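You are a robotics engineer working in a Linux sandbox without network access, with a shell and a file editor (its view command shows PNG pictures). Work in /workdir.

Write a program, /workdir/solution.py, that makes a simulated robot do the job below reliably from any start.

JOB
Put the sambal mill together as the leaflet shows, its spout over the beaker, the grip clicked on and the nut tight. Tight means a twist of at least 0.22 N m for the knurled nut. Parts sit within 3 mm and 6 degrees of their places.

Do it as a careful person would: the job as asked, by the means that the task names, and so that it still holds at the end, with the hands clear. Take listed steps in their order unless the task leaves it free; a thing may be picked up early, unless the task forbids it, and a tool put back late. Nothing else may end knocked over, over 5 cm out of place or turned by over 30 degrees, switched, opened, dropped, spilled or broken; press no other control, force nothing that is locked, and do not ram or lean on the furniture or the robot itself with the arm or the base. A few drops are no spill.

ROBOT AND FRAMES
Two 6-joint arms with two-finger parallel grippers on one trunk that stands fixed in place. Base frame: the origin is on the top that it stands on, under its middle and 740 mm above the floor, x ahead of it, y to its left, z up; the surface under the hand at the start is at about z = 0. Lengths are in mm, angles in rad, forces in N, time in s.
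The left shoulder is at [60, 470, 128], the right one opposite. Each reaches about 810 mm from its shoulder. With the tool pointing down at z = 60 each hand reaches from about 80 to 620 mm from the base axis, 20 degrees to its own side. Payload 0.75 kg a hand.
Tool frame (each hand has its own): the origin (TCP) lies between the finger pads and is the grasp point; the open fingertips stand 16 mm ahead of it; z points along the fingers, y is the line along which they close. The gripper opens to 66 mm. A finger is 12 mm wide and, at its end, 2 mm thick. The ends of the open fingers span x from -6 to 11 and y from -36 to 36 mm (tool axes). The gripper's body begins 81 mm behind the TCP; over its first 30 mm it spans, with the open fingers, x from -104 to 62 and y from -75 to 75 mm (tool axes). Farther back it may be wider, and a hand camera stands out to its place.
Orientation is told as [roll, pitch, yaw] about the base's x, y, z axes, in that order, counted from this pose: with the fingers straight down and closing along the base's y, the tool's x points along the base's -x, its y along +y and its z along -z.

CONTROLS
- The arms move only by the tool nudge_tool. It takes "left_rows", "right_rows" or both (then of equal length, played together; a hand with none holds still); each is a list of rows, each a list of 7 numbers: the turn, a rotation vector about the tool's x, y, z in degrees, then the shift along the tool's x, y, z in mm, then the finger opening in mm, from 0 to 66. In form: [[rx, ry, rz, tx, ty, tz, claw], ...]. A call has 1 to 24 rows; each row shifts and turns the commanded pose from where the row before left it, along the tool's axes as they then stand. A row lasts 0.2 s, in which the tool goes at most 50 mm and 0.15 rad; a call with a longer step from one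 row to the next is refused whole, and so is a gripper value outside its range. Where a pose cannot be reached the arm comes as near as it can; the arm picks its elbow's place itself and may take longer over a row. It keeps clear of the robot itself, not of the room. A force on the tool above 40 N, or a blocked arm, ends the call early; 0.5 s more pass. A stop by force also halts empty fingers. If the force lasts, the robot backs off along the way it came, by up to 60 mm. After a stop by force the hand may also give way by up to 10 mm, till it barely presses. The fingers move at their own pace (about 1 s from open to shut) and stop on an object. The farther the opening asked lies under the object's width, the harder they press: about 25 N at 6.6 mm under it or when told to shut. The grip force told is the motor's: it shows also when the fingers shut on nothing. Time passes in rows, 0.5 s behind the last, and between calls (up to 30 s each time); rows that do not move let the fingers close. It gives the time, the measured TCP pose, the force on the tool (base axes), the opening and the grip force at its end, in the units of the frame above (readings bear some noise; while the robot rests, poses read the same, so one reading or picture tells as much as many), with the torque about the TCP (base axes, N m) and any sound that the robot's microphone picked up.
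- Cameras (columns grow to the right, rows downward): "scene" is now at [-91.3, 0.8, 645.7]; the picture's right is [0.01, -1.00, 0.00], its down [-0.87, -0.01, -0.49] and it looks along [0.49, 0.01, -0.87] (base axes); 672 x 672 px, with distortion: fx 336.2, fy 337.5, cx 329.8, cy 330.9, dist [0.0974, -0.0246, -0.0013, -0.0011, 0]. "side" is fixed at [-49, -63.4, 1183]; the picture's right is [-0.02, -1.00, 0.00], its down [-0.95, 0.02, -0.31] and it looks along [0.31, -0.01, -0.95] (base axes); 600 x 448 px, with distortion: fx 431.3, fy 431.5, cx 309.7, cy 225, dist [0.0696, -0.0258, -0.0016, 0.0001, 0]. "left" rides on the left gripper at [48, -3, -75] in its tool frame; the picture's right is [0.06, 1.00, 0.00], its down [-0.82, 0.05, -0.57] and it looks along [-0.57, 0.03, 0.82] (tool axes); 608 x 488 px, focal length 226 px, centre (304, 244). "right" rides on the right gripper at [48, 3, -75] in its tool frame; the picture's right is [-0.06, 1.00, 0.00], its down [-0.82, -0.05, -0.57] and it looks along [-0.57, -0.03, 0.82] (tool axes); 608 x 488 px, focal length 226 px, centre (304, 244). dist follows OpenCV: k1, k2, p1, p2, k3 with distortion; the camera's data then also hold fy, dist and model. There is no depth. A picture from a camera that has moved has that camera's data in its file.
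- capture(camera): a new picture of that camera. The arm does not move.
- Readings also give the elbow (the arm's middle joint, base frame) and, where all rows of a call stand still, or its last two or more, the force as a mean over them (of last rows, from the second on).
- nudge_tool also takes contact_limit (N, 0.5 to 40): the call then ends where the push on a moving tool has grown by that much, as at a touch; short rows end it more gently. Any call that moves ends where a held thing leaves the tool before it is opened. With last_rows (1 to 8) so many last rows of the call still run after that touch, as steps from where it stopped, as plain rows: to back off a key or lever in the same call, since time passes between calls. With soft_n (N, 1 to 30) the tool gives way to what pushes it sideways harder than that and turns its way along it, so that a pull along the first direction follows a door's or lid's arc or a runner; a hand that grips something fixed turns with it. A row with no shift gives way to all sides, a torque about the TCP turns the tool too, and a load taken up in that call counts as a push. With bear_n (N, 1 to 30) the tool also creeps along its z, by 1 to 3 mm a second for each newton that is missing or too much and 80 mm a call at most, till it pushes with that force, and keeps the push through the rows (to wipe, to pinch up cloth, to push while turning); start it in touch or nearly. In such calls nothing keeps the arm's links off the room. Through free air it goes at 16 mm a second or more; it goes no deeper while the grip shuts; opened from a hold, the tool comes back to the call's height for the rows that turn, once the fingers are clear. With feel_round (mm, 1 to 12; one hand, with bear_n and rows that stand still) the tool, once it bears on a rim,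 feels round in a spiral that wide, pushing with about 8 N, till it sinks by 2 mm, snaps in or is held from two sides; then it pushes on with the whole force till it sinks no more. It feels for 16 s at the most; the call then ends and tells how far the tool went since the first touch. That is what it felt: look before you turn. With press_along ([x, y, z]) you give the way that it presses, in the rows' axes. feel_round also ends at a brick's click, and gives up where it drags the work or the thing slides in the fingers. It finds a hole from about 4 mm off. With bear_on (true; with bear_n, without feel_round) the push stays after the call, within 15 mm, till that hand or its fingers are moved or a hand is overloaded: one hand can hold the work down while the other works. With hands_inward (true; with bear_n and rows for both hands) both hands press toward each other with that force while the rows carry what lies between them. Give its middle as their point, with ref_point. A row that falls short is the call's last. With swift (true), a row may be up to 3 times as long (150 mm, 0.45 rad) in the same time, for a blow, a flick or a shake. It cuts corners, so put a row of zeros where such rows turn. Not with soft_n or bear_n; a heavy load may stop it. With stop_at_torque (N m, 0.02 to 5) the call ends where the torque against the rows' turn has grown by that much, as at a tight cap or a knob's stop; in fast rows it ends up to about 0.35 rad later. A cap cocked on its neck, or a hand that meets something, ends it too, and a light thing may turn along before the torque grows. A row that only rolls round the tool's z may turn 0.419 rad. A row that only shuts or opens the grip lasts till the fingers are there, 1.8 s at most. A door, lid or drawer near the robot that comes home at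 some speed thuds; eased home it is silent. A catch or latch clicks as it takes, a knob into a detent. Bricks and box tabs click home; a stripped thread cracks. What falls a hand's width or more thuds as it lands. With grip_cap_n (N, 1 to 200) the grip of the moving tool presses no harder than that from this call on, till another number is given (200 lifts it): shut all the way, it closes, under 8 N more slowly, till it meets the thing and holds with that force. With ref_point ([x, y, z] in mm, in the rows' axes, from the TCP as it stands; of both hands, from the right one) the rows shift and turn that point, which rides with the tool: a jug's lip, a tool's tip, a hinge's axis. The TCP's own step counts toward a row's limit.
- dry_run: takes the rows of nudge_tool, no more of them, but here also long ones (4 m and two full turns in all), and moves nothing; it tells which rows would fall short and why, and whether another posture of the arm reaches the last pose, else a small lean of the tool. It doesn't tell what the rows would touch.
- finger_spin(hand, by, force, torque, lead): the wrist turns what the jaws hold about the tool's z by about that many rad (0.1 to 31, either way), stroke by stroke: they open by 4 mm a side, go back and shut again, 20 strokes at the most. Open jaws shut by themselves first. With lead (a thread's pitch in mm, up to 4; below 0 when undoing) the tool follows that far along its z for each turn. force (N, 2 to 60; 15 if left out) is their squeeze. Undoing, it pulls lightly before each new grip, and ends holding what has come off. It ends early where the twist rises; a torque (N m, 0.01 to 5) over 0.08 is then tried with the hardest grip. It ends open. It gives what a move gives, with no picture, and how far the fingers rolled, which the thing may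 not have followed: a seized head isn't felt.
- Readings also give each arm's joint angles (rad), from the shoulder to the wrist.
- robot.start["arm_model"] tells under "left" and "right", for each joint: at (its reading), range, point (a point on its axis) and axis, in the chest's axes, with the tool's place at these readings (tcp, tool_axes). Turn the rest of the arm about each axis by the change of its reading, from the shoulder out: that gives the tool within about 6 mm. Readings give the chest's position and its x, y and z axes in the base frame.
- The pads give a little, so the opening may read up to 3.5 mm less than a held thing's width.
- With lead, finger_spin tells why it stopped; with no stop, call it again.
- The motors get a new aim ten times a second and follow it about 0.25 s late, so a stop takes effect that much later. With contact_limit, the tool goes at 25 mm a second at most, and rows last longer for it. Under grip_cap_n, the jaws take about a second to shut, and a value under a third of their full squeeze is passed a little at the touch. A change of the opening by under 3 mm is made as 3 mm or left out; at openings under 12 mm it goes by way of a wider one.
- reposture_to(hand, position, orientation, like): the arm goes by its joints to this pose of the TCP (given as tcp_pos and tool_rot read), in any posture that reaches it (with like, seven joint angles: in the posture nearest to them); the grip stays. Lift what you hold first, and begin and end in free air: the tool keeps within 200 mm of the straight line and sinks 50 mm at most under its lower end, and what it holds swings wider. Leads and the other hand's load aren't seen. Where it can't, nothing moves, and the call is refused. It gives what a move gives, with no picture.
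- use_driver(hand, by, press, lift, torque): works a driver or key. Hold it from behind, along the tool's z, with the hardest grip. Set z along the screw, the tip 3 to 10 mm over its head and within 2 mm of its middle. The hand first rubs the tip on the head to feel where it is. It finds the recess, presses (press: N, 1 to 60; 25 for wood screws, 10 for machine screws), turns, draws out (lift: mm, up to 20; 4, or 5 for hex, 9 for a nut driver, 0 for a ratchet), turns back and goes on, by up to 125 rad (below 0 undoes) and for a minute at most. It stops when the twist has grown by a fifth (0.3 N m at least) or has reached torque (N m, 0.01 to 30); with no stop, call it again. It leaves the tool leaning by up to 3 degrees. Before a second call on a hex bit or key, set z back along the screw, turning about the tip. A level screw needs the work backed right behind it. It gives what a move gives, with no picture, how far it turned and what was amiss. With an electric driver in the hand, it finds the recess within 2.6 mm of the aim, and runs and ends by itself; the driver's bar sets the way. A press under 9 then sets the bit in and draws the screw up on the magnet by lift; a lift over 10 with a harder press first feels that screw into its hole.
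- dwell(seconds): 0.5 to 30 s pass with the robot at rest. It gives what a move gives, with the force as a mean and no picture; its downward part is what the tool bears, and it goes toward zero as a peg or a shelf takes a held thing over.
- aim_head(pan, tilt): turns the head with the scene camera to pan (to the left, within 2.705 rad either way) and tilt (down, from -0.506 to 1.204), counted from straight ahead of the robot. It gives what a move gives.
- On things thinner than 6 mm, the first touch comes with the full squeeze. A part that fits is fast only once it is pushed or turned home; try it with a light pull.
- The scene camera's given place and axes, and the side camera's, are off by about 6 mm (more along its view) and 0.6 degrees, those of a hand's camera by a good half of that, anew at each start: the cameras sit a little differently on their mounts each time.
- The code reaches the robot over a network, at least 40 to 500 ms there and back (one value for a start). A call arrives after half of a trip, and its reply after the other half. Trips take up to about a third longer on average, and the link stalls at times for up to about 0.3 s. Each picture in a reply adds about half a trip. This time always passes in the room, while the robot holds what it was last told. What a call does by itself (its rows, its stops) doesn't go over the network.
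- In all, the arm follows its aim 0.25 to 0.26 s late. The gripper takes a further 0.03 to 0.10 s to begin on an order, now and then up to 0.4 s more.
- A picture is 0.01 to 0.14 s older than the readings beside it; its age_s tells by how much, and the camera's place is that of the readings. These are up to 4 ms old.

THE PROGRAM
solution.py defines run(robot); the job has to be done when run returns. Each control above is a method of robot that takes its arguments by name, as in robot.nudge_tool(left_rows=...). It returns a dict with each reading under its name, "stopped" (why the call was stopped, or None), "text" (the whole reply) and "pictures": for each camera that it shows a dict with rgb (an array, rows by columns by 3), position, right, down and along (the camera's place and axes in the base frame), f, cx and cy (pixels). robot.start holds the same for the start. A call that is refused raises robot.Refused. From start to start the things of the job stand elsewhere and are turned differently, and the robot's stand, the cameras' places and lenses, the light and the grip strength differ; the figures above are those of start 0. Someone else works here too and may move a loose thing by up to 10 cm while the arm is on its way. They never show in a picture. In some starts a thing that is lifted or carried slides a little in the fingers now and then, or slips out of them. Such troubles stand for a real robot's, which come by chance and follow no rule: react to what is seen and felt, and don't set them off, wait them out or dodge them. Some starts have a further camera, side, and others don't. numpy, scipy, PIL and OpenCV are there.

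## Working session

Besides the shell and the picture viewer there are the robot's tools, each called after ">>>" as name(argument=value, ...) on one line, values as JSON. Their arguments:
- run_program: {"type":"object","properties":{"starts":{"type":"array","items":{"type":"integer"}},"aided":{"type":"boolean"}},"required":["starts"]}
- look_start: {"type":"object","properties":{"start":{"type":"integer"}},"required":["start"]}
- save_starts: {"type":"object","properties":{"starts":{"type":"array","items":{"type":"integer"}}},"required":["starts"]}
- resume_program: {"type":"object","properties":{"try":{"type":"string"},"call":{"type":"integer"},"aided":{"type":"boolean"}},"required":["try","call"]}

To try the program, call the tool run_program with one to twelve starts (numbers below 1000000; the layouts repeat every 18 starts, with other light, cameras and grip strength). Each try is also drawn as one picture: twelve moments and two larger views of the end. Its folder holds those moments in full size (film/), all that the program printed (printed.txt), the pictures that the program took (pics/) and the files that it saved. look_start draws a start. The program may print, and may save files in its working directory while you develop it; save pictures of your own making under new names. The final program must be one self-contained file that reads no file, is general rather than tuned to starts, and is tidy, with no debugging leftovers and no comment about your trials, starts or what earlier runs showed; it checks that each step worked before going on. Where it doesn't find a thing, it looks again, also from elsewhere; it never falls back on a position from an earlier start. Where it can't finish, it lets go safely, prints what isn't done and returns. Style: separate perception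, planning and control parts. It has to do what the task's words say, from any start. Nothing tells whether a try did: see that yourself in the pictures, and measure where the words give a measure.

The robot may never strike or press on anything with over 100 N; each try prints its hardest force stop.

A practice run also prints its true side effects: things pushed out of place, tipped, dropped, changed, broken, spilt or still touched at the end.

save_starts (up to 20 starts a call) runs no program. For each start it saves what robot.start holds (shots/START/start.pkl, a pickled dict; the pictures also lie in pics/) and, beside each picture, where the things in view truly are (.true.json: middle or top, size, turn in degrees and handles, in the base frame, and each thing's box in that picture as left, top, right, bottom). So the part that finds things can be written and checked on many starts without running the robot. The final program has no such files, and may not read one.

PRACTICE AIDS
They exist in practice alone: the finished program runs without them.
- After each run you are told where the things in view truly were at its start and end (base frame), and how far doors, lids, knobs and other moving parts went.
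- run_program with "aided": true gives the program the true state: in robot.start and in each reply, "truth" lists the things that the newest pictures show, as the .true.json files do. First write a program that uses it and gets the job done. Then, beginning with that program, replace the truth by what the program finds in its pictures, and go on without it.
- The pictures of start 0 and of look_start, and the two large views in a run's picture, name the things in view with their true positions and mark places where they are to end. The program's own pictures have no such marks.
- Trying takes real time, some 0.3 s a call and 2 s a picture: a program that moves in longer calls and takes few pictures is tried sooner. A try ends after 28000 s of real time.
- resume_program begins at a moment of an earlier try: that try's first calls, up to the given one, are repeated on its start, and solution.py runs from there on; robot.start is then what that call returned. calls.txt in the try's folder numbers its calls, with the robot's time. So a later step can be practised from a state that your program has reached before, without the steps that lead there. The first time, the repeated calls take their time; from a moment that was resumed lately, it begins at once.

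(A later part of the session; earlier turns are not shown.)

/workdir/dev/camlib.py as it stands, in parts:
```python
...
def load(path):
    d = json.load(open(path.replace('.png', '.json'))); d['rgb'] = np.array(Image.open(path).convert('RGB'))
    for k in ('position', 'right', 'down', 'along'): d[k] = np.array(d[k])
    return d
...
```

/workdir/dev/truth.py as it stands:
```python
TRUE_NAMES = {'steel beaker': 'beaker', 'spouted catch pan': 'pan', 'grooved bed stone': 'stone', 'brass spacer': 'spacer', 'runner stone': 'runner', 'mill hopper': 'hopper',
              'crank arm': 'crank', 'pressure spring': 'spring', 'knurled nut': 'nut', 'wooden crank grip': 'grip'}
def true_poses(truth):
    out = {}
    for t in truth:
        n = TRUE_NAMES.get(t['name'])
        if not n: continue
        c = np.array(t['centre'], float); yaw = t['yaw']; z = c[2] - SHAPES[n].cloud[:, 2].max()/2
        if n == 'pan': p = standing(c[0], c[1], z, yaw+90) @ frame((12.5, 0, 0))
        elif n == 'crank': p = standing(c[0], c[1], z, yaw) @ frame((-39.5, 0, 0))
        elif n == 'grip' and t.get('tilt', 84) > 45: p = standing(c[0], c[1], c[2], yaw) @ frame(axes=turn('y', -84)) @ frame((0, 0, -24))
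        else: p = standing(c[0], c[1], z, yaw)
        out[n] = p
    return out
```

```bash
cd /workdir/dev; cat src/e_hand.py src/e_world.py src/f_kin.py src/g_clear.py
```

```text
# ======================================================================================================
# Perception: the hands' cameras
# ======================================================================================================

# Corners of the +y finger when shut: front and back of the tip, and a point up each of those two edges.
FINGER = np.array([(7.7, 0.3, 17.7), (-2.0, 0.0, 16.4), (16.4, 21.4, -27.0), (-25.6, 6.6, -48.1)])


def finger_corners(opening):
    return [(FINGER + (0, opening / 2, 0)) * (1, sign, 1) for sign in (-1, 1)]


def mask_fingers(view, hand, opening):
    """Marks the pixels that the fingers and their rail cover."""
    covered = np.zeros(view.blocked.shape, np.uint8)
    covered[-25:] = 1
    for corners, border in zip(finger_corners(opening), (0, view.size[0])):
        front, back, upper, lower = view.project(carry(hand, corners))
        outline = [back, front, upper, (border, upper[1] - 6), (border, view.size[1]), (lower[0], view.size[1]), lower]
        cv2.fillPoly(covered, [np.round(outline).astype(np.int32)], 1)
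    view.blocked = cv2.dilate(covered, np.ones((5, 5), np.uint8)) > 0


def doubt_from_camera(camera, pose, shift, swing):
    """The covariance of a thing's pose that comes from doubt about the camera's place and axes."""
    lever = np.eye(6)
    lever[:3, 3:] = np.radians(np.cross(np.eye(3), pose[:3, 3] - camera[:3, 3])).T
    return lever @ np.diag(np.repeat([shift, swing], 3) ** 2.0) @ lever.T


def fit_mount(picture, mount, opening):
    """Fits the fingers in a hand camera's picture; gives the camera's true pose on the hand and the fit's score."""
    view, fingers = View(picture), Shape(1.5)
    view.pose = mount
    for front, back, upper, lower in finger_corners(opening):
        for start, end in ((front, back), (front, upper), (back, lower)):
            fingers.line(start + 0.05 * (end - start), start + 0.88 * (end - start))
    doubt = doubt_from_camera(mount, np.eye(4), 3.5, 0.3)
    fit = seek_shape(view, fingers, [frame((0, 0, z)) for z in range(-9, 10, 3)], doubt, 9, keep=5)
    fit = fit_shape(view, fingers, fit.pose, doubt, spreads=(1.3, 1.0, 0.9), prior=np.eye(4))
    return inverse(fit.pose) @ mount, fit.score


class Calibration:
    """The offsets of the arms' joint readings and the base's place, as the hands' sights of the base tell them."""

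    def __init__(self, base):
        self.prior = np.r_[base[:2, 3], yaw_of(base), np.zeros(12)]
        self.state, self.sights = self.prior, []

    @property
    def base(self):
        return standing(*self.state[:2], 0, self.state[2])

    def offsets(self, side, state=None):
        first = 3 if side == 'left' else 9
        return (self.state if state is None else state)[first:first + 6]

    def count(self, side):
        return sum(sight[0] == side for sight in self.sights)

    def add(self, side, joints, view, fit):
        """Takes in a fit of the base, made with the arm at these joint angles."""
        doubt = 4 * fit.covariance + doubt_from_camera(view.pose, fit.pose, 1.0, 0.25)
        self.sights.append((side, joints - self.offsets(side), inverse(tool_pose(side, joints)) @ fit.pose,
                            np.linalg.cholesky(np.linalg.inv(doubt)).T))
        self.state = least_squares(self._misfit, self.state, loss='soft_l1', f_scale=2.0, max_nfev=12).x

    def _misfit(self, state):
        base = standing(*state[:2], 0, state[2])
        misses = [weight @ step_between(tool_pose(side, read + self.offsets(side, state)) @ seen, base)
                  for side, read, seen, weight in self.sights]
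        return np.concatenate(misses + [(state - self.prior) / np.r_[8, 8, 1.5, np.full(12, 1.8)]])


def upright(pose):
    """The pose with its tilt taken out."""
    return frame(pose[:3, 3], aligning(pose[:3, 2], UP) @ pose[:3, :3])


def without_spin(pose, like):
    """The pose turned about its own z till it differs from the other by a tilt alone."""
    return frame(pose[:3, 3], aligning(like[:3, 2], pose[:3, 2]) @ like[:3, :3])


def seek_held(view, name, hand, held, doubt):
    """Fits a part in the fingers; held is its supposed pose in the hand's frame and doubt is in the hand's axes.
    Where the picture agrees much better with a part that has slid, that fit is given."""
    shape, pose = SHAPES[name], hand @ held
    lever = np.eye(6)
    lever[:3, 3:] = np.radians(np.cross(np.eye(3), pose[:3, 3] - carry(hand, (3, 0, 10)))).T
    lever = lever @ np.kron(np.eye(2), hand[:3, :3])
    near, far = (lever @ np.diag(np.square(sizes)) @ lever.T for sizes in (doubt, (4, 0.8, 4, 2, 8, 2)))
    firm = probe_shape(view, shape, pose, near, near, tries=100, keep=2)
    slid = probe_shape(view, shape, pose, far, far, tries=500, keep=5)
    say('  firm/slid', firm.score, slid.score, step_between(firm.pose, slid.pose), level=2)
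    fit = slid if slid.score > firm.score + 0.08 else firm
    if name in ROUND:
        fit.pose = without_spin(fit.pose, pose)
    return fit
# ======================================================================================================
# Perception: what is where
# ======================================================================================================

class World:
    """What is known of the things: loose parts in the robot's frame, fitted ones in the frame of the mill's base."""

    def __init__(self):
        self.calibration = Calibration(standing(0, 0))
        self.furniture, self.clutter = list(ROBOT_BODY), np.zeros((0, 3))
        self.fitted, self.loose, self.merits = {}, {}, {}

    @property
    def base(self):
        return self.calibration.base

    def standing_fast(self, *but):
        """(shape, pose) of the furniture and of the mill as far as it is built."""
        return self.furniture + [(SHAPES[name], self.base @ pose) for name, pose in self.fitted.items()
                                 if name not in but]

    def lying_loose(self, *but):
        return [(SHAPES[name], pose) for name, pose in self.loose.items() if name not in but]

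    def things(self, *but):
        return self.standing_fast(*but) + self.lying_loose(*but)

    def mill(self, **weights):
        """The mill as one shape. Fitted parts have some play, so their edges count little unless asked for."""
        weights = {'base': 1.0, 'spindle': 2.0, **weights}
        return Group([(SHAPES[name], pose, weights.get(name, 0.3)) for name, pose in self.fitted.items()])

    def find_mill(self, view):
        """Finds the bare base and the leaflet in a picture of the whole table; tells whether the base is there."""
        fit = find_base(view)
        if fit is not None:
            self.calibration = Calibration(fit.pose)
            self.fitted = {'base': np.eye(4), 'spindle': np.eye(4)}
            leaflet = find_leaflet(view, fit.pose)
            self.furniture = ROBOT_BODY + ([] if leaflet is None else [(SHAPES['leaflet'], leaflet)])
        return fit is not None

    def sight_mill(self, view, pose, doubt, reach, others=(), **weights):
        """Fits the mill within reach of a pose: first its body, then with the spindle, which is thin enough to be
        mistaken by its own width."""
        others, body = [*ROBOT_BODY[:2], *self.lying_loose(), *others], self.mill(**{**weights, 'spindle': 0.0})
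        far = reach > 20
        fit = seek_shape(view, body, spun(pose, (-5, 0, 5) if far else (0,)), doubt, reach, others, 6 if far else 2)
        fit = fit_shape(view, body, fit.pose, doubt, others, (1.3, 1.0, 0.9), pose)
        fit = probe_shape(view, self.mill(**weights), fit.pose, 9 * fit.covariance, doubt, others, pose)
        say('mill', fit.score, fit.length, 'tip', carry(fit.pose, UP * SPINDLE_TOP) - carry(pose, UP * SPINDLE_TOP), step_between(pose, fit.pose)[3:])
        show(view, 'mill', fit.pose, others, self.fitted)
        return fit if fit.score > 0.4 and fit.length > 120 else None

    def survey(self, view, names):
        """Brings the places of the named parts up to date from a picture; gives those that it shows."""
        search, found = Search(view, self.standing_fast()), []
        for name in names:
            if name in self.loose:
                if search.shown(name, self.loose[name]) < 0.6:
                    continue
                found.append(search.recheck(name, self.loose[name]))
                if found[-1][0] > max(0.75 * self.merits[name], 0.35):
                    continue
            found += search.sightings(name)
        found = share_out(found)
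        for name, (merit, pose) in found.items():
            say('  seen', name, merit, pose[:3, 3], level=2)
            self.loose[name], self.merits[name] = pose, merit
        return set(found)

    def sight_loose(self, view, name, reach):
        """Fits a loose part within reach of its known place and notes the fit; tells whether it is there."""
        start, others = self.loose[name], self.things(name)
        doubt = (8, 8, 2.5, 0.6, 0.6, 6)
        fit = seek_resting(view, name, start, reach, others, doubt) if reach > 10 else \
            seek_shape(view, SHAPES[name], [start], doubt, reach, others, keep=2)
        fit = probe_shape(view, SHAPES[name], fit.pose, np.diag(np.square((1, 1, 1, 0.2, 0.2, 4))), doubt, others,
                          tries=100, keep=2)
        spin = rotvec(fit.pose[:3, :3] @ start[:3, :3].T)[2]
        period = 0 if name in ROUND and name != 'grip' else {'stone': 90, 'runner': 60}.get(name, 360)
        pose = frame(fit.pose[:3, 3], turn('z', wrap(spin, period) if period else 0) @ start[:3, :3])
        say('part', name, fit.score, fit.length, step_between(start, pose), np.sqrt(np.diag(fit.covariance))[:3])
        show(view, name, fit.pose, others)
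        if fit.score > 0.45:
            self.loose[name] = pose
        return fit.score > 0.45

    def sight_fitted(self, view, name, base, place):
        """Fits a part near its place on the mill, or stuck above it; the fit's pose is in the base's frame."""
        others = [(SHAPES[other], base @ pose) for other, pose in self.fitted.items() if other != name]
        fits = [probe_shape(view, SHAPES[name], shifted(base @ place, UP * lift), np.diag(np.square((1, 1, 2, 1, 1, 4))),
                            (1.2, 1.2, 3, 2, 2, 5), others, tries=80, keep=2) for lift in (0, 6, 12)]
        fit = max(fits, key=lambda entry: entry.score + 0.04 * (entry is fits[0]))
        say('fitted', name, [entry.score for entry in fits], fit.length, step_between(base @ place, fit.pose), np.sqrt(np.diag(fit.covariance)))
        show(view, name, fit.pose, others)
        fit.pose = inverse(base) @ (without_spin(fit.pose, base @ place) if name in ROUND else fit.pose)
        return fit


# ======================================================================================================
# Planning: the arms' kinematics
# ======================================================================================================

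SHOULDERS = {'left': np.array([60.0, 470.0, 128.0]), 'right': np.array([60.0, -470.0, 128.0])}
JOINT_LOW = np.array([-170.0, -100.0, 6.0, -170.0, 10.0, -171.0])
JOINT_HIGH = np.array([170.0, 66.0, 172.0, 170.0, 122.0, 171.0])
UPPER_ARM, FOREARM, HAND = np.array([60.0, 0.0, 300.0]), 300.0, 200.0
TOOL_DOWN = np.diag([-1.0, 1.0, -1.0])


def about_z_then_y(first, second):
    a, b = np.radians(first), np.radians(second)
    ca, sa, cb, sb = np.cos(a), np.sin(a), np.cos(b), np.sin(b)
    return np.array([[ca * cb, -sa, ca * sb], [sa * cb, ca, sa * sb], [-sb, 0.0, cb]])


def arm_points(side, joints):
    """Elbow, wrist and tool pose at these joint angles."""
    elbow = SHOULDERS[side] + about_z_then_y(joints[0], joints[1]) @ UPPER_ARM
    forearm = about_z_then_y(joints[0], joints[1] + joints[2])
    wrist = elbow + FOREARM * forearm[:, 2]
    axes = forearm @ about_z_then_y(joints[3], joints[4]) @ about_z_then_y(joints[5], 0.0)
    return elbow, wrist, frame(wrist + HAND * axes[:, 2], axes)


def tool_pose(side, joints):
    return arm_points(side, joints)[2]


def joints_for(side, pose):
    """Joint angles for a tool pose, elbow up; a pose out of reach gives the stretched arm."""
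    wrist = pose[:3, 3] - HAND * pose[:3, 2] - SHOULDERS[side]
    upper, crook = np.linalg.norm(UPPER_ARM), np.arctan2(UPPER_ARM[0], UPPER_ARM[2])
    bend = np.arccos(np.clip((wrist @ wrist - upper ** 2 - FOREARM ** 2) / (2 * upper * FOREARM), -1, 1))
    lean = np.arctan2(np.hypot(wrist[0], wrist[1]), wrist[2]) \
        - np.arctan2(FOREARM * np.sin(bend), upper + FOREARM * np.cos(bend))
    heading = np.arctan2(wrist[1], wrist[0])
    hand = about_z_then_y(np.degrees(heading), np.degrees(lean + bend)).T @ pose[:3, :3]
    return np.degrees([heading, lean - crook, bend + crook, np.arctan2(hand[1, 2], hand[0, 2]),
                       np.arccos(np.clip(hand[2, 2], -1, 1)), np.arctan2(hand[2, 1], -hand[2, 0])])


def joint_room(joints):
    """Degrees to the nearest joint limit or to the stretched elbow; below zero the pose is not to be had."""
    return min((joints - JOINT_LOW).min(), (JOINT_HIGH - joints).min(), joints[2] - 30.0)


def hand_axes(azimuth, lean, camera_up=False):
    """Fingers that lean from straight down toward the azimuth and close level, across that direction."""
    return about_z_then_y(azimuth, -lean) @ about_z_then_y(180.0 * camera_up, 0.0) @ TOOL_DOWN
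# ======================================================================================================
# Planning: keeping clear of things
# ======================================================================================================

# Boxes (x0, x1, y0, y1, z0, z1) round the gripper's rail, motor, wrist and what is mounted on it.
HAND_BOXES = [(-20, 20, -75, 75, -98, -81), (-24, 24, -26, 26, -160, -98), (-25, 25, -35, 35, -222, -160),
              (-104, -58, -22, 22, -128, -106), (-60, -20, -22, 22, -135, -112), (44, 62, -10, 10, -94, -74),
              (20, 50, -10, 10, -98, -84)]
FAR_ENOUGH, FOREARM_RADIUS = 40.0, 42.0


def box_corners(x0, x1, y0, y1, z0, z1):
    return np.array([(x, y, z) for x in (x0, x1) for y in (y0, y1) for z in (z0, z1)], float)


class Bulk:
    """The room that the hand takes up at an opening, with the corners of a load, as convex pieces."""

    def __init__(self, opening, load=None):
        wedge = np.vstack([box_corners(-2.5, 8, 0, 2, 17, 17), box_corners(-18, 16.4, 0, 22, -27, -27)])
        fingers = [(piece + (0, opening / 2, 0)) * (1, sign, 1)
                   for piece in (wedge, box_corners(-27, 20, 5, 42, -81, -25)) for sign in (-1, 1)]
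        pieces = fingers + [box_corners(*box) for box in HAND_BOXES] + ([] if load is None else [load])
        self.corners, self.body = np.vstack(pieces), np.vstack(pieces[2:])
        self.low, self.high = self.corners.min(0) - FAR_ENOUGH, self.corners.max(0) + FAR_ENOUGH
        self.planes = np.concatenate([np.resize(np.unique(ConvexHull(piece).equations.round(4), axis=0), (6, 4))
                                      for piece in pieces]).astype(np.float32)

    def gap_to(self, points):
        """The least distance to points given in the hand's frame."""
        points = points[((points > self.low) & (points < self.high)).all(1)].astype(np.float32)
        beyond = self.planes[:, :3] @ points.T + self.planes[:, 3:]
        return float(beyond.reshape(len(self.planes) // 6, 6, -1).max(1).min(initial=FAR_ENOUGH))


def load_corners(name, pose):
    """The corners of a box round a part at this pose."""
    return carry(pose, box_corners(*np.c_[SHAPES[name].low, SHAPES[name].high].ravel()))


class Obstacles:
    """Points on everything that an arm must not touch."""

    def __init__(self, things, clutter=np.zeros((0, 3))):
        self.points = np.vstack([carry(pose, shape.cloud) for shape, pose in things] + [clutter])
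        self.tree, self.tall = cKDTree(self.points), self.points[self.points[:, 2] > 100][::3]

    def gap(self, side, joints, bulk, tips_too=True):
        """The least distance of hand and forearm from the points and from the table."""
        elbow, wrist, pose = arm_points(side, joints)
        near = self.points[self.tree.query_ball_point(carry(pose, (-15, 0, -70)), 190.0, return_sorted=False)]
        along = np.clip((self.tall - elbow) @ (wrist - elbow) / FOREARM ** 2, 0, 1)
        forearm = np.linalg.norm(self.tall - elbow - along[:, None] * (wrist - elbow), axis=1).min(initial=200.0)
        table = carry(pose, bulk.corners if tips_too else bulk.body)[:, 2].min()
        return min(bulk.gap_to(carry(inverse(pose), near)), forearm - FOREARM_RADIUS, table)


def joint_line(side, start, end, step, swing=7.5):
    """Joint angles from start (left out) to end, so close that the tool goes at most step mm and swing degrees."""
    poses = [tool_pose(side, start + share * (end - start)) for share in np.linspace(0, 1, 9)]
    moves = np.array([step_between(a, b) for a, b in zip(poses, poses[1:])])
    count = max(np.linalg.norm(moves[:, :3], axis=1).max() * 8 / step, np.abs(end - start).max() / 10,
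                np.linalg.norm(moves[:, 3:], axis=1).max() * 8 / swing, 1)
    return list(np.linspace(start, end, int(np.ceil(count)) + 1)[1:])


def find_route(side, start, end, bulk, obstacles, margin=25.0):
    """Joint angles to pass on the way to end that keep the margin, save near the two ends."""
    ends = [(tool_pose(side, joints), obstacles.gap(side, joints, bulk) - 2) for joints in (start, end)]

    def free(a, b):
        for joints in joint_line(side, a, b, 15.0, 5.0):
            pose = tool_pose(side, joints)
            need = min(margin, *(gap + 0.15 * np.linalg.norm(pose[:3, 3] - at[:3, 3]) for at, gap in ends))
            if obstacles.gap(side, joints, bulk) < need:
                return False
        return True

    def moved(pose, shift):
        return joints_for(side, shifted(pose, shift))

    chance = np.random.default_rng(0)
    if free(start, end):
        return [end]
    for count in range(160):
        spread = min(count * 3.0, 90.0)
        first, last = (moved(pose, chance.normal(0, spread, 3) * (1, 1, 0) + UP * chance.uniform(0, 330 - min(
            pose[2, 3], 270))) for pose, _ in ends)
        middle = moved(tool_pose(side, (start + end) / 2), chance.normal(0, spread, 3) + UP * chance.uniform(20, 160))
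        for stops in ([middle], [first], [last], [first, last]):
            route = [start, *stops, end]
            if min(map(joint_room, stops)) > 0 and all(map(free, route, route[1:])):
                return route[1:]
    raise Trouble('there is no free way for the arm')
```

```bash
cd /workdir/dev; cat src/h_grasps.py dbg.py; cat lg.py sh.py ed.py pl1.py
```

```text
# ======================================================================================================
# Planning: how to hold and move each part
# ======================================================================================================

class Grasp(NamedTuple):
    """Width between the pads, opening on the way, fingertip height on the part, the hand's leans (best first),
    the radius of the wall that is pinched (0: across the middle) and the bearings that the part allows."""
    width: float
    opening: float
    height: float
    leans: tuple
    wall: float = 0.0
    bearings: tuple = tuple(range(0, 360, 15))

    @property
    def let_go(self):
        return min(self.opening, self.width + 14)


GRASPS = {'beaker': Grasp(52.5, 66, 18, (28, 10, 45)),
          'pan': Grasp(3, 22, 9, (20, 30, 10, 40), 53.5, tuple(range(0, 360, 15))),
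          'stone': Grasp(58, 66, 13, (41,)), 'spacer': Grasp(18, 36, 2.5, (43,)),
          'runner': Grasp(25, 46, 36, (28, 38)), 'hopper': Grasp(3, 20, 37, (20, 30, 40), 49.5),
          'crank': Grasp(34, 52, 3, (28, 38), 0, (-30, -15, 0, 15, 30, 150, 165, 180, 195, 210)),
          'spring': Grasp(17, 38, 4, (28, 38)), 'nut': Grasp(33.6, 52, 3, (28, 38)),
          'grip': Grasp(29, 48, 26, (45, 55, 65, 75, 85), 0, (180,))}
ROUGH_STYLES = [(0, False), (20, False), (35, False), (50, False), (20, True), (35, True), (45, True)]
HOVER = 90.0


def hand_at(spot, bearing, lean, camera_up=True):
    """The hand's pose with the lowest corners of its fingertips on either side of the spot."""
    axes = hand_axes(bearing, lean, camera_up)
    corner = 2.75 + (-5.25 if camera_up else 5.25) * min(lean / 20, 1)
    return frame(spot - axes @ (corner, 0, 17), axes)


def holds_for(name, rough=False):
    """(penalty, the hand's pose in the part's frame); rough holds only serve to move it on the table."""
    grasp = GRASPS[name]
    if name == 'grip' and rough:
        return [(abs(np.sin(np.radians(bearing))), inverse(LYING) @ hand_at((0, 0, 4), bearing, lean, camera_up))
                for bearing in range(0, 360, 90) for lean, camera_up in ROUGH_STYLES]
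    styles = ROUGH_STYLES if rough else [(lean, True) for lean in grasp.leans]
    holds = []
    for rank, (lean, camera_up) in enumerate(styles):
        for bearing in grasp.bearings:
            for wall in {grasp.wall, -grasp.wall}:
                spot = turn('z', bearing) @ (0, wall, grasp.height)
                if name != 'pan' or spot[0] > -0.6 * grasp.wall:
                    holds.append((0.3 * rank * (not rough), hand_at(spot, bearing, lean, camera_up)))
    return holds


class Move(NamedTuple):
    """An arm takes a part with this hold and brings it to the goal pose."""
    cost: float
    side: str
    hold: np.ndarray
    goal: np.ndarray


class Access:
    """Rates how well an arm can go straight down to a hand pose from a given height above it."""

    def __init__(self, obstacles, opening, rise, least_gap):
        self.obstacles, self.bulk, self.least_gap, self.known = obstacles, Bulk(opening), least_gap, {}
        self.lifts = np.linspace(0, rise, 2 + int(rise / 45))

    def rate(self, side, pose):
        """(cost, joint angles at the top), or None."""
        key = side, (pose[:3] * (20, 20, 20, 0.5)).round().astype(int).tobytes()
            self.known[key] = self._rate(side, pose)

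    def _rate(self, side, pose):
        way = [joints_for(side, shifted(pose, UP * lift)) for lift in self.lifts]
        room, gap = min(map(joint_room, way)), FAR_ENOUGH
        if room < 0 or np.abs(np.diff(way, axis=0)).max() > 30:
            return None
        for joints in way:
            gap = min(gap, self.obstacles.gap(side, joints, self.bulk, tips_too=False))
            if gap < self.least_gap:
                return None
        return 2 * np.exp(-room / 8) + 0.7 * max(self.least_gap, 2) * np.exp(-(gap - self.least_gap) / 5), way[-1]


def best_move(start, goals, holds, taking, placing):
    """The cheapest move from the start pose to one of the (penalty, goal pose), or None."""
    moves = []
    for side in SHOULDERS:
        for penalty, hold in holds:
            if joint_room(joints_for(side, start @ hold)) < 0:
                continue
            ends = [(extra, goal, placing.rate(side, goal @ hold)) for extra, goal in goals]
            ends = [end for end in ends if end[2]]
            begin = taking.rate(side, start @ hold) if ends else None
            moves += [Move(penalty + extra + begin[0] + cost + np.abs(joints - begin[1]).max() / 300, side, hold, goal)
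                      for extra, goal, (cost, joints) in (ends if begin else ())]
    return min(moves, key=lambda move: move.cost, default=None)


def free_spots(obstacles, radius, near):
    """Places on the table with that much room round them, the nearest first."""
    low = cKDTree(obstacles.points[obstacles.points[:, 2] < 120, :2])
    spots = np.array([(x, y) for x in range(60, 481, 35) for y in range(-315, 316, 35)], float)
    spots = spots[low.query(spots)[0] > radius + 22]
    return spots[np.argsort(np.linalg.norm(spots - near, axis=1))]


def plan_move(name, start, goals, rise, obstacles):
    """The move that brings a part to its goal and True; or one to a handier place on the table and False."""
    opening, holds = GRASPS[name].opening, holds_for(name)
    taking = Access(obstacles, 66.0 if name == 'grip' else opening, HOVER, 5.0)
    placing = Access(obstacles, GRASPS[name].let_go, rise, 1.0)
    direct = best_move(start, goals, holds, taking, placing)
    if direct and direct.cost < 6:
        return direct, True
    holds = [entry for entry in holds
             if any(placing.rate(side, goal @ entry[1]) for side in SHOULDERS for _, goal in goals)]
    rough, best, found = holds_for(name, rough=True), (direct.cost - 2 if direct else np.inf, direct, True), 0
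    rest = LYING if name == 'grip' else np.eye(4)
    spots = free_spots(obstacles, np.abs(carry(rest, SHAPES[name].cloud)[:, :2]).max(),
                       (start[:2, 3] + goals[0][1][:2, 3]) / 2)
    for spot in spots[:60:2]:
        places = [standing(*spot, 0, yaw) @ rest for yaw in range(0, 360, 30 if len(goals) < 24 or name == 'grip' else 360)]
        onward = [(best_move(place, goals, holds, taking, placing), place) for place in places]
        onward = [(move.cost, place) for move, place in onward if move]
        if onward and name in ROUND + ('runner',) and name != 'grip':
            onward = [(onward[0][0], place) for place in spun(onward[0][1], range(0, 360, 30))]
        relay = best_move(start, onward, rough, taking, taking) if onward else None
        if relay:
            best, found = min(best, (relay.cost, relay, False), key=lambda entry: entry[0]), found + 1
        if best[0] < 3 or found > 3:
            break
    if best[1] is None:
        raise Trouble(f'neither arm can get at the {name}')
    return best[1:]


def viewpoints(side, target, mount, obstacles, distance, height):
    """Joint angles from which the hand's camera looks down at the target, with the fingertips at least that high."""
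    found, bulk = [], Bulk(66.0)
    for lean, camera_up in ((0, False), (15, False), (10, True), (30, True), (45, True)):
        for bearing in range(0, 360, 20):
            axes = hand_axes(bearing, lean, camera_up)
            sight = axes @ mount[:3, :3] @ unit((0, -0.25, 1))
            pose = frame(target - distance * sight - axes @ mount[:3, 3], axes)
            pose[2, 3] = max(pose[2, 3], height + 17)
            joints = joints_for(side, pose)
            if joint_room(joints) > 8 and obstacles.gap(side, joints, bulk) > 35:
                found.append(joints)
    return found


def lookout(side, hand, radius, obstacles):
    """A pose above a grasp, drawn back so far that the fingers do not hide a part of that radius."""
    back = -unit(hand[:3, 0] * (1, 1, 0))
    for share in (1.0, 0.6, 0.3):
        pose = shifted(hand, UP * HOVER + back * share * (radius + 30))
        joints = joints_for(side, pose)
        if joint_room(joints) > 0 and obstacles.gap(side, joints, Bulk(66.0)) > 20:
            return pose
    return shifted(hand, UP * HOVER)


def side_looks(side, view, mount, hand, load, spot):
    """Two level shifts of the hand, small and well apart, at which its camera sees the spot past the load."""
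    view, choices = copy(view), []
    rim = spot + np.c_[circle(8, 6), np.zeros(len(circle(8, 6)))]
    for angle in range(0, 360, 20):
        for distance in range(14, 70, 5):
            pose = shifted(hand, turn('z', angle) @ (distance, 0, 0))
            view.pose, back = pose @ mount, inverse(pose @ load.pose)
            hidden = SHAPES[load.name].hides(carry(back, rim), carry(back, view.eye)) | ~view.shows(view.project(rim))
            if not hidden.any() and joint_room(joints_for(side, pose)) > -4:
                choices.append(pose[:3, 3] - hand[:3, 3])
                break
    if not choices:
        raise Trouble(f'the {load.name} hides its place from the camera')
    near = min(choices, key=np.linalg.norm)
    return max(choices, key=lambda shift: np.linalg.norm(shift - near) - 0.9 * np.linalg.norm(shift)), near
import pickle, glob, os, time, traceback
from PIL import Image, ImageDraw
np.set_printoptions(suppress=True, precision=2, linewidth=200)
STATE = {'calls': 0, 'rec': None, 'log': None}
def say(*a, level=1):
    t = f"[{STATE['calls']}] " + ' '.join(f'{x:.2f}' if isinstance(x, (float, np.floating)) else ' '.join(str(np.array(x)).split()) if isinstance(x, (np.ndarray, list)) else str(x) for x in a)
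    if STATE['log'] is None: STATE['log'] = open('log.txt', 'w')
    STATE['log'].write(t + '\n'); STATE['log'].flush()
    if level == 0: print(t)
def show(view, name, pose, others=(), fitted=None):
    os.makedirs('fits', exist_ok=True)
    k = 0
    while os.path.exists(f"fits/{STATE['calls']:04d}_{k}_{name}.pkl"): k += 1
    names = {id(s): n for n, s in SHAPES.items()}
    pickle.dump(dict(pic=STATE.get('pic'), truth=STATE.get('truth'), cam=view.pose, blocked=np.packbits(view.blocked), name=name, pose=pose, fitted=fitted, others=[(names[id(s)], p) for s, p in others if id(s) in names]), open(f"fits/{STATE['calls']:04d}_{k}_{name}.pkl", 'wb'))
class Rec:
    def __init__(s, robot):
        s._r = robot; s.start = robot.start; s.Refused = robot.Refused; s.log = [('start', {}, s._strip(robot.start))]; STATE['rec'] = s
    def _strip(s, r):
        r = dict(r); r['pictures'] = {k: {a: b for a, b in v.items() if a != 'rgb'} for k, v in r.get('pictures', {}).items()}; return r
    def __getattr__(s, n):
        f = getattr(s._r, n)
        def g(**kw):
            r = f(**kw); s.log.append((n, kw, s._strip(r))); STATE['calls'] += 1
            if n == 'capture':
                STATE['pic'] = os.path.abspath(max(glob.glob(f"pics/*_{kw['camera']}.png"), key=lambda f: int(f[5:].split('_')[0]), default='')); STATE['truth'] = r.get('truth')
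            elif r.get('stopped') or 'short' in r['text'] or any(w in r['text'].lower() for w in ('click', 'thud', 'crack', 'sound', 'hear')): say('TEXT', r.get('stopped'), '|', ' / '.join(l for l in r['text'].split('\n') if not l.startswith(('left_', 'right_', 'chest', 'head', 'time')))[:400])
            return r
        return g
    def save(s): pickle.dump(s.log, open('log.pkl', 'wb'))
def checkpoint(job, tag):
    w = dict(job.world.__dict__); w['calibration'] = w['calibration'].__dict__; w['furniture'] = [p for _, p in w['furniture'][len(ROBOT_BODY):]]
    def arm(a):
        d = {k: v for k, v in a.__dict__.items() if k not in ('robot', 'world')}; d['reply'] = STATE['rec']._strip(a.reply)
        d['view'] = a.view and {k: v for k, v in a.view.__dict__.items() if k != '_slopes'}; d['load'] = a.load and tuple(a.load); return d
    d = dict(job={k: v for k, v in job.__dict__.items() if k not in ('robot', 'arms', 'world')}, world=w, calls=STATE['calls'], arms={s: arm(a) for s, a in job.arms.items()})
    pickle.dump(d, open(f'ck_{tag}.pkl', 'wb')); say('CHECKPOINT', tag, STATE['calls'], level=STATE.get('quiet', 0))
def restore(robot, path):
    d = pickle.load(open(path, 'rb')); job = Job.__new__(Job); job.__dict__.update(d['job']); job.robot = robot
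    w = job.world = World.__new__(World); w.__dict__.update(d['world']); w.calibration = Calibration.__new__(Calibration); w.calibration.__dict__.update(d['world']['calibration'])
    w.furniture = ROBOT_BODY + [(SHAPES['leaflet'], p) for p in w.furniture]; job.arms = {}
    for s, v in d['arms'].items():
        a = Arm.__new__(Arm); a.__dict__.update(v); a.robot = robot; a.world = w; job.arms[s] = a; a.load = a.load and Load(*a.load)
        if a.view: x = View.__new__(View); x.__dict__.update(a.view); x._slopes = {}; a.view = x
    STATE['calls'] = d['calls']; return job
import sys,glob,re
run=glob.glob(f'/workdir/runs/{sys.argv[1]}*')[0]; rs=[tuple(map(int,a.split('-'))) for a in sys.argv[2:] if a[0].isdigit()]; v='v' in sys.argv
for l in open(run+'/log.txt'):
    m=re.match(r'\[(\d+)\]( +)',l)
    if m and any(a<=int(m[1])<=b for a,b in rs) and (v or len(m[2])==1) and ' seen ' not in l: print(re.sub(r'\[ ','[',l.strip())[:140])
from tools import *
def draw(f,size=330,pad=25,full=False,bare=False,tip=0):
    d=pickle.load(open(f,'rb')); pic=d['pic']; v=loadv(pic); v.pose=d['cam']; v.blocked=np.unpackbits(d['blocked']).reshape(v.blocked.shape)>0
    it=[(SHAPES[d['name']],d['pose'])] if d['name']!='mill' else [(SHAPES[n],d['pose']@p) for n,p in d['fitted'].items()]; box=(60,0,548,488) if full else None
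    if tip and d['name']=='mill': c=v.project(carry(d['pose'],UP*SPINDLE_TOP)).astype(int); box=(*(c-tip),*(c+tip))
    if bare:
        p=v.project(carry(d['pose'],it[0][0].cloud)); box=box or (*np.maximum(p.min(0)-pad,0).astype(int),*np.minimum(p.max(0)+pad,v.size).astype(int)); it=[]
    return overlay(v,it,others=[(SHAPES[n],p) for n,p in d['others']],size=size,pad=pad,box=box,text=os.path.basename(f)[:-4])
if __name__=='__main__':
    run=glob.glob(f'/workdir/runs/{sys.argv[1]}*')[0]; a=sys.argv[2:]; o={k:eval(v) for k,v in (x.split('=') for x in a if '=' in x)}; a=[x for x in a if '=' not in x]; cols=o.pop('cols',4)
    fs=sorted(glob.glob(run+'/fits/*.pkl')); sel=[]
    for x in a:
        if '-' in x: lo,hi=map(int,x.split('-')); sel+=[f for f in fs if lo<=int(os.path.basename(f)[:4])<=hi]
        else: n,_,k=x.partition('_'); sel+=[f for f in fs if os.path.basename(f).startswith(f'{int(n):04d}_{k}')]
    if 'only' in o: k=o.pop('only'); sel=[f for f in sel if k in f]
    tile([draw(f,**o) for f in sel],'/workdir/v/a.png',cols)
def sub(p,*pairs):
    p='/workdir/dev/'+p; s=open(p).read()
    for a,b in zip(pairs[::2],pairs[1::2]):
        assert a in s,(p,a); s=s.replace(a,b)
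    open(p,'w').write(s)
def between(p,a,b,new):
    p='/workdir/dev/'+p; s=open(p).read(); i=s.index(a); j=s.index(b,i) if b else len(s); open(p,'w').write(s[:i]+new+s[j:])
from tools import *
from multiprocessing import Pool
SE={'beaker':(RING_X,8.8,15,40),'pan':(0,69,360,0),'stone':(0,73,90,0),'spacer':(0,93,15,0),'runner':(0,95.5,15,0),'hopper':(0,112,15,0),'crank':(0,163,60,0),'spring':(0,180,15,0),'nut':(0,214,15,0),'grip':(0,0,15,50)}
def one(s):
    L=pickle.load(open(f'/workdir/dev/lay{s}.pkl','rb')); B=standing(*L['base'][:2,3],0,yaw_of(L['base'])); L['base']=B; out=''; t0=time.time()
    L={k:v for k,v in L.items() if v is not None}
    for n,(x,z,per,rise) in SE.items():
        seat=B@frame((x,0,z)) if n!='grip' else L['crank']@frame((85,0,10.2))
        goals=[(0,g) for g in spun(seat,range(0,360,per))]
        if n not in L: L[n]=seat; out+=f' {n[:3]}:?'; continue
        ob=Obstacles(ROBOT_BODY+[(SHAPES[k],p) for k,p in L.items() if k!=n])
        try:
            for k in range(2):
                m,final=plan_move(n,L[n],goals,rise or 230-z,ob); L[n]=m.goal
                out+=f' {n[:3]}:{m.side[0]}{m.cost:.1f}/{angle_between(m.hold[:3,2],-UP):.0f}'+('' if final else '>')
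                if final: break
        except Trouble as e: out+=f' {n[:3]}:FAIL'; L[n]=seat
    print(s,'%.0fs'%(time.time()-t0),out,flush=True)
if __name__=='__main__': Pool(2).map(one,range(int(sys.argv[1]),int(sys.argv[2])),1)
```

```bash
cd /workdir/dev; python lg.py 021 360-445 v | cut -c1-150
```

```text
[360] mill 0.72 1067.94 tip [0.5 0.52 -0.11] [0.25 -0.27 -0.09]
[360] fitted spacer [0.9 0.9 0.89] 94.02 [-0.11 -0.47 0.41 -0.67 0.31 -0.01] [0.34 0.56 2.64 1.8 1.71 5. ]
[360] PLACED spacer 0.90 [-0.1 -0.47 0.41 -0.67 0.3 0. ]
[360] CHECKPOINT spacer 360
[362] plan runner left 0.40 True [-79.08 42.28 63.96 22.81 53.65 126.76] [-63.99 16.77 87.26 18.96 53.69 137.83]
[365] part runner 0.69 836.23 [-2.31 1.27 1.19 -0. 0. -14.73] [0.16 0.15 0.47]
[368] part runner 0.85 966.54 [0.02 0.18 -0.03 -0. -0. 0.48] [0.1 0.1 0.21]
[369]   down [0.28 -1.63 -13.64] 6.55 [0.6 2.9 1.5]
[370]   down [0.17 -0.91 -9.14] 4.55 [-0.6 4.5 2.6]
[371]   down [0.14 0.1 -6.45] 3.05 [-0.6 4.1 3.2]
[372]   down [0.03 -0.01 -3.95] 2.15 [-1.2 6.1 1.9]
[373]   down [-0.16 0.74 -2.56] 2.00 [-0.5 4.2 2.7]
[374]   down [-0.3 1.61 -2.21] 2.00 [0. -1.3 4.7]
[375]   down [-0.2 0.48 0.21] 2.00 [0.9 -2.5 4. ]
[375] at [-0.2 0.48 0.21] [-0.07 0.31 -0.13]
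[376] width 24.60 24.50
[379]   firm/slid 0.84 0.84 [0. -0. -0.03 -0.01 0. -0.07]
[379] held runner 0.84 748.10 [0.83 -0.34 -0.28 -0.28 -1.06 -0.14] [0.11 0.1 0.17 0.08 0.09 0.61]
[384]   firm/slid 0.74 0.74 [-0. 0.02 -0. 0.01 0.01 -0.1 ]
[384] held runner 0.74 748.44 [-0.03 -0.09 0.01 -0.06 0.06 -0.04] [0.09 0.13 0.17 0.1 0.08 0.53]
[384] mill 0.60 581.91 tip [-0.3 0.46 -0.83] [0.2 0.03 0.04]
[388]   firm/slid 0.76 0.76 [0.01 0.01 -0.01 -0.01 0.01 -0.14]
[388] held runner 0.76 750.27 [0.05 0.1 -0.05 0.09 -0.05 -0.05] [0.11 0.13 0.17 0.1 0.09 0.5 ]
[388] mill 0.52 444.95 tip [-0.36 0.69 0.52] [-0.2 -0.07 0.01]
[388] over (array([9.38, 53.18,  0.  ]), array([-33.71, -28.28,   0.  ])) [37.27 20.95 24.28 -3.97 -1.21 0.09]
[393]   down [7.71 2.55 -10.57] 5.25 [-5. 11.3 -7.7]
[394]   down [5.48 5.06 -11.69] 3.52 [-1.6 2.1 -0.5]
[395]   down [0.35 6.29 -5.62] 5.44 [5.8 -12.4 8.5]
[396]   down [0.4 6.29 -5.53] 2.00 [5. -13.5 7.9]
[397]   down [0.6 5.72 -5.65] 2.48 [4.8 -12.6 8.8]
[397] aimed [0.6 5.72 -6.15 -0.03 0.45 0.32]
[397] left 10.15 [4.8 -12.6 8.8]
[399]   down [-3.85 -1.75 -11.01] 3.81 [4. -6.9 8.3]
[400]   down [-4.01 -1.58 -10.94] 4.00 [2.5 -6.6 10. ]
[400] left 5.94 [2.5 -6.6 10. ]
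[402]   down [-3.83 -1.64 -10.88] 4.00 [2.3 -5.1 12.2]
[402] left 5.88 [2.3 -5.1 12.2]
[404]   down [-4.65 -1.45 -10.4 ] 4.00 [-1. 2.4 8. ]
[405]   down [-5.79 -0.46 -10.15] 4.00 [3.7 -3.8 13.8]
[410]   firm/slid 0.21 0.63 [-13.49 8.05 2.42 10.15 16.99 -1.46]
[410] held runner 0.63 758.39 [-10.73 5.7 1.97 7.5 14.67 -1.36] [0.12 0.19 0.18 0.22 0.13 0.6 ]
[410] mill 0.65 353.50 tip [-0.25 0.43 -0.62] [0.19 0.01 0.03]
[414]   firm/slid 0.66 0.66 [0. 0.01 -0.04 0.02 0.01 -0.13]
[414] held runner 0.66 760.34 [-0.07 0.13 -0.2 0.13 0.1 -0.15] [0.11 0.18 0.19 0.14 0.1 0.47]
[414] mill 0.77 355.88 tip [0.08 -0.05 0.44] [-0.15 -0.02 0.05]
[414] over (array([9.38, 53.18,  0.  ]), array([-33.71, -28.28,   0.  ])) [34.19 28.43 1.58 -0.47 -0.25 -0.48]
[416]   down [0.39 0.49 -14.75] 7.55 [5.2 -12.4 0.9]
[417]   down [0.65 0.01 -10.16] 4.92 [5.1 -12.2 1.2]
[418]   down [0.48 0.24 -7.98] 3.39 [4.5 -11.4 1.1]
[419]   down [0.16 -0.24 -4.69] 3.06 [4.4 -10.4 0.3]
[420]   down [-0.21 -0.26 -3.19] 2.00 [4.2 -12.2 0.9]
[421]   down [-0.33 -0.43 -1.92] 2.00 [2.8 -10.1 1.4]
[422]   down [9.79 4.11 -2.41] 2.00 [0.3 1.9 -4.3]
[423]   down [8.39 5.07 -3.23] 2.00 [0.8 -6.3 0.1]
[424]   down [2.6 2.81 0.78] 3.09 [1.7 -9.3 2.8]
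[424] aimed [2.6 2.81 0.28 0.18 0.07 -0.6 ]
[425]   down [2.4 3.11 -8.65] 3.50 [3. -9.3 5.6]
[426]   down [2.29 3.23 -8.7 ] 4.00 [1.8 -6.9 5.9]
[427]   down [1.61 3.64 -8.69] 4.00 [0.8 -7.8 8.3]
[427] left 3.69 [0.8 -7.8 8.3]
[428] left -5.00 [1.9 -2.3 -3.6]
[429]   down [-1.1 0.4 -93.6] 14.00 [2. -3.5 1. ]
[430]   down [-0.71 1.16 -87.17] 14.00 [4.3 -0.8 2.9]
[431]   down [-1.78 1.77 -77.63] 14.00 [5.6 -2.7 6.1]
[432]   down [-2.45 2.4 -66.79] 14.00 [8.9 -6.3 5.4]
[433]   down [-2.65 2.56 -53.94] 14.00 [13.1 -10.4 6.7]
[434]   down [-2.98 3.02 -46.27] 14.00 [14.9 -15.5 7.5]
[435]   down [-1.39 2.19 -33.74] 14.00 [15.6 -18.1 7.9]
[436]   down [-0.51 1.83 -26.5 ] 11.25 [14.1 -17.6 12.9]
[437]   down [-0.79 2.62 -26.32] 10.17 [11.9 -14.4 17. ]
[437] left 27.82 [11.9 -14.4 17. ]
[438] TEXT stopped in row 11 (left hand): the held thing left the tool; the commanded pose is now the measured one | left joints allow a tur
[438] left -7.50 [2. -2.1 1. ]
[440]   firm/slid 0.23 0.23 [-5.49 3.42 -0.93 2.96 5.84 -2.55]
[440] held runner 0.23 546.74 [-0.82 -0.92 -1.54 -0.57 2.14 -2.09] [0.47 0.5 0.37 0.39 0.36 1.02]
[440] Traceback (most recent call last):
```

View /workdir/start0/pics/000_scene.png

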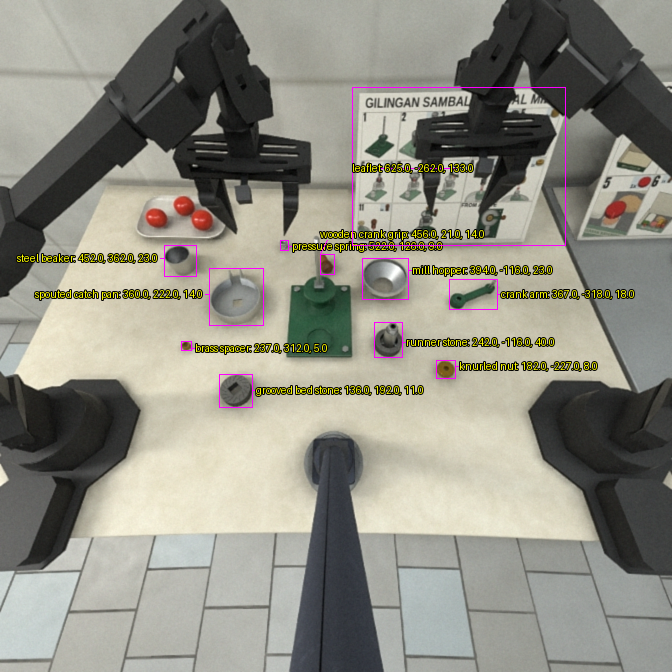

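```bash
cd /workdir/dev; cat > q1.py <<'E'
from tools import *
run=glob.glob(f'/workdir/runs/{sys.argv[1]}*')[0]; L=pickle.load(open(run+'/log.pkl','rb')); side=sys.argv[2]; a,b=map(int,sys.argv[3].split('-')); off=int(sys.argv[4]) if len(sys.argv)>4 else 0
np.set_printoptions(suppress=True,precision=1,linewidth=200)
for i in range(a,b+1):
    n,kw,r=L[i-off]
    if n=='capture': print(i,'cap'); continue
    rows=np.array(kw.get(side+'_rows',[[0]*7]))
    print(i,len(rows),rows[:,:6].sum(0),np.array(r[side+'_tcp_pos']),np.degrees(r[side+'_joint angles']),np.array(r[side+'_contact_force']),r['time_s'])
E
python q1.py 021 left 379-397;  python q1.py 021 left 420-424; python - <<'E'
import pickle
L=pickle.load(open('/workdir/runs/021_start0/log.pkl','rb'))
print(L[438][2]['text'][:900])
E
```

```text
379 cap
380 10 [   9.6   -1.1  -18.1   22.7 -219.  -157.7] [335.3  91.6 283.7] [  58.7    5.9    0.    75.8  -11.6   74.7 -150.1] [ 5.6 -8.4  2.8] 599.6
381 3 [ 0.8 -0.3  0.6 -1.9 -0.7  7.5] [336.3  92.1 282.1] [  59.1    6.     0.    76.2  -12.9   74.5 -150.4] [ 3.2 -4.   1.5] 600.9
382 3 [ 0.3 -0.6 -0.2  0.2 -0.5  2.4] [336.6  92.5 276.6] [  58.9    6.5    0.    76.4  -12.5   74.7 -150.2] [-0.1  0.6 -3.4] 602.3
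383 3 [ 0.4 -0.4  0.2  0.5 -0.1  2.2] [337.9  92.1 274.6] [  58.9    7.     0.    76.   -12.8   75.2 -150.7] [ 0.1  1.2 -2.7] 603.6
384 cap
385 9 [ 0.5 -0.3 -0.2  1.3 92.4  5.2] [293.4   8.  269.7] [  69.6   20.     0.    58.3  -16.8   83.  -141. ] [-1.4  0.3 -1.5] 607.1
386 3 [ 0.3 -0.4  0.3  1.  -1.6  2.4] [298.7   9.2 267.8] [  68.8   20.5    0.    57.7  -16.5   83.4 -142. ] [ 3.8 -7.9  2.5] 608.4
387 3 [ 0.   0.1  0.1  0.4  0.9 -1.2] [296.    8.8 267.9] [  69.3   20.5    0.    57.7  -17.    83.7 -142. ] [-3.3  9.6 -8.9] 609.7
388 cap
389 6 [ -0.5   0.3  -0.3  15.7 -42.3   4.5] [306.3  19.1 266.9] [  66.2   17.7    0.    62.   -12.8   79.8 -146.7] [-5.2 -8.4 -4.1] 612.5
390 4 [ 0.5  0.8 -0.7  5.  -7.3 -5. ] [340.5  44.2 276.8] [  62.4   17.     0.    61.5  -14.9   81.  -146.7] [ 0.4 -0.1 -3.6] 614.0
391 3 [-0.8  0.5  0.4  0.3  6.8 -3.2] [331.9  34.9 278.9] [  63.5   17.     0.    61.3  -14.5   80.1 -146.9] [ 0.6 -0.8 -3.2] 615.4
392 2 [0.  0.  0.  3.2 2.6 1.6] [332.9  34.1 283.1] [  63.5   17.2    0.    60.2  -14.7   80.6 -146.9] [-6.2 12.6 -9.3] 616.4
393 5 [ 0.   0.   0.  -6.  12.6  2.8] [326.5  26.6 277.9] [  64.7   18.1    0.    59.8  -15.3   80.6 -145.3] [-5.  11.3 -7.7] 618.1
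394 3 [ 0.   0.   0.   1.6 -3.5  4.8] [328.4  24.8 279. ] [  64.7   18.1    0.    59.8  -15.3   79.8 -145.3] [-1.6  2.1 -0.5] 619.3
395 3 [ 0.   0.   0.  -1.6 -4.5  5.3] [333.2  23.9 272.9] [  64.2   18.1    0.    61.2  -15.4   78.  -145.3] [  5.8 -12.4   8.5] 620.6
396 2 [ 0.   0.   0.  -0.7 -2.4  1.9] [333.   24.3 272.8] [  64.2   17.6    0.    62.2  -15.4   77.  -145.4] [  5.  -13.5   7.9] 621.7
397 2 [ 0.   0.   0.  -1.1 -2.5  2.2] [332.6  25.2 272.9] [  64.1   17.1    0.    63.   -15.3   76.4 -145.4] [  4.8 -12.6   8.8] 622.8
420 2 [ 0.   0.   0.  -1.3  0.1  1.6] [331.6  30.9 268.8] [  68.1    8.5    0.    81.9  -31.6   57.8 -130.6] [  4.2 -12.2   0.9] 666.4
421 2 [ 0.   0.   0.  -1.4  0.   1.5] [331.6  31.1 267.5] [  68.1    8.5    0.    82.3  -31.8   57.5 -130.3] [  2.8 -10.1   1.4] 667.5
422 6 [ 0.   0.   0.  -7.4 14.7 -4.2] [321.2  26.7 267.9] [  69.9    8.5    0.    82.3  -33.    58.4 -128. ] [ 0.3  1.9 -4.3] 669.4
423 3 [ 0.   0.   0.   1.4 -5.1  4.1] [322.5  26.1 268.7] [  69.7    8.5    0.    82.3  -33.    57.8 -128. ] [ 0.8 -6.3  0.1] 670.6
424 3 [ 0.   0.   0.   0.  -5.1  4.3] [328.3  28.4 264.7] [  68.8    8.5    0.    83.1  -32.8   56.7 -128.4] [ 1.7 -9.3  2.8] 671.9
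time_s: 698.3
left_tcp_pos: [310.4, 41.4, 139.0]
left_tool_rot: [0.014, 0.783, 2.667]
left_contact_force: [2.0, -2.1, 1.0]
left_torque: [-0.02, 0.01, -0.1]
left_gripper_width: 0.0
left_grip_force: 16.9
left_joint angles: [1.236, 0.185, 0.0, 1.841, -0.864, 0.679, -1.815]
left_elbow: [97.0, 363.1, 412.1]
right_tcp_pos: [296.2, -481.9, 320.8]
right_tool_rot: [0.005, -0.035, 0.051]
right_contact_force: [-0.3, -1.0, 0.2]
right_torque: [0.0, -0.01, -0.02]
right_gripper_width: 65.9
right_grip_force: 0.0
right_joint angles: [-0.058, -0.379, 0.0, 1.641, 0.009, 1.848, -0.106]
right_elbow: [4.1, -466.8, 429.0]
left joints allow a turn about the tool's z of: [1.222, -4.887]
chest position: [-0.2, -0.1, 128.1]
chest axes: [[1.0, 0.0, 0.0], [0.0, 1.0, 0.0], [0.0, 0.0, 1.0]]
head pan, tilt: [0.01, 1.059]
stopped in row 11 (left hand): the held thing left the tool; the commanded pose is now the measured
```

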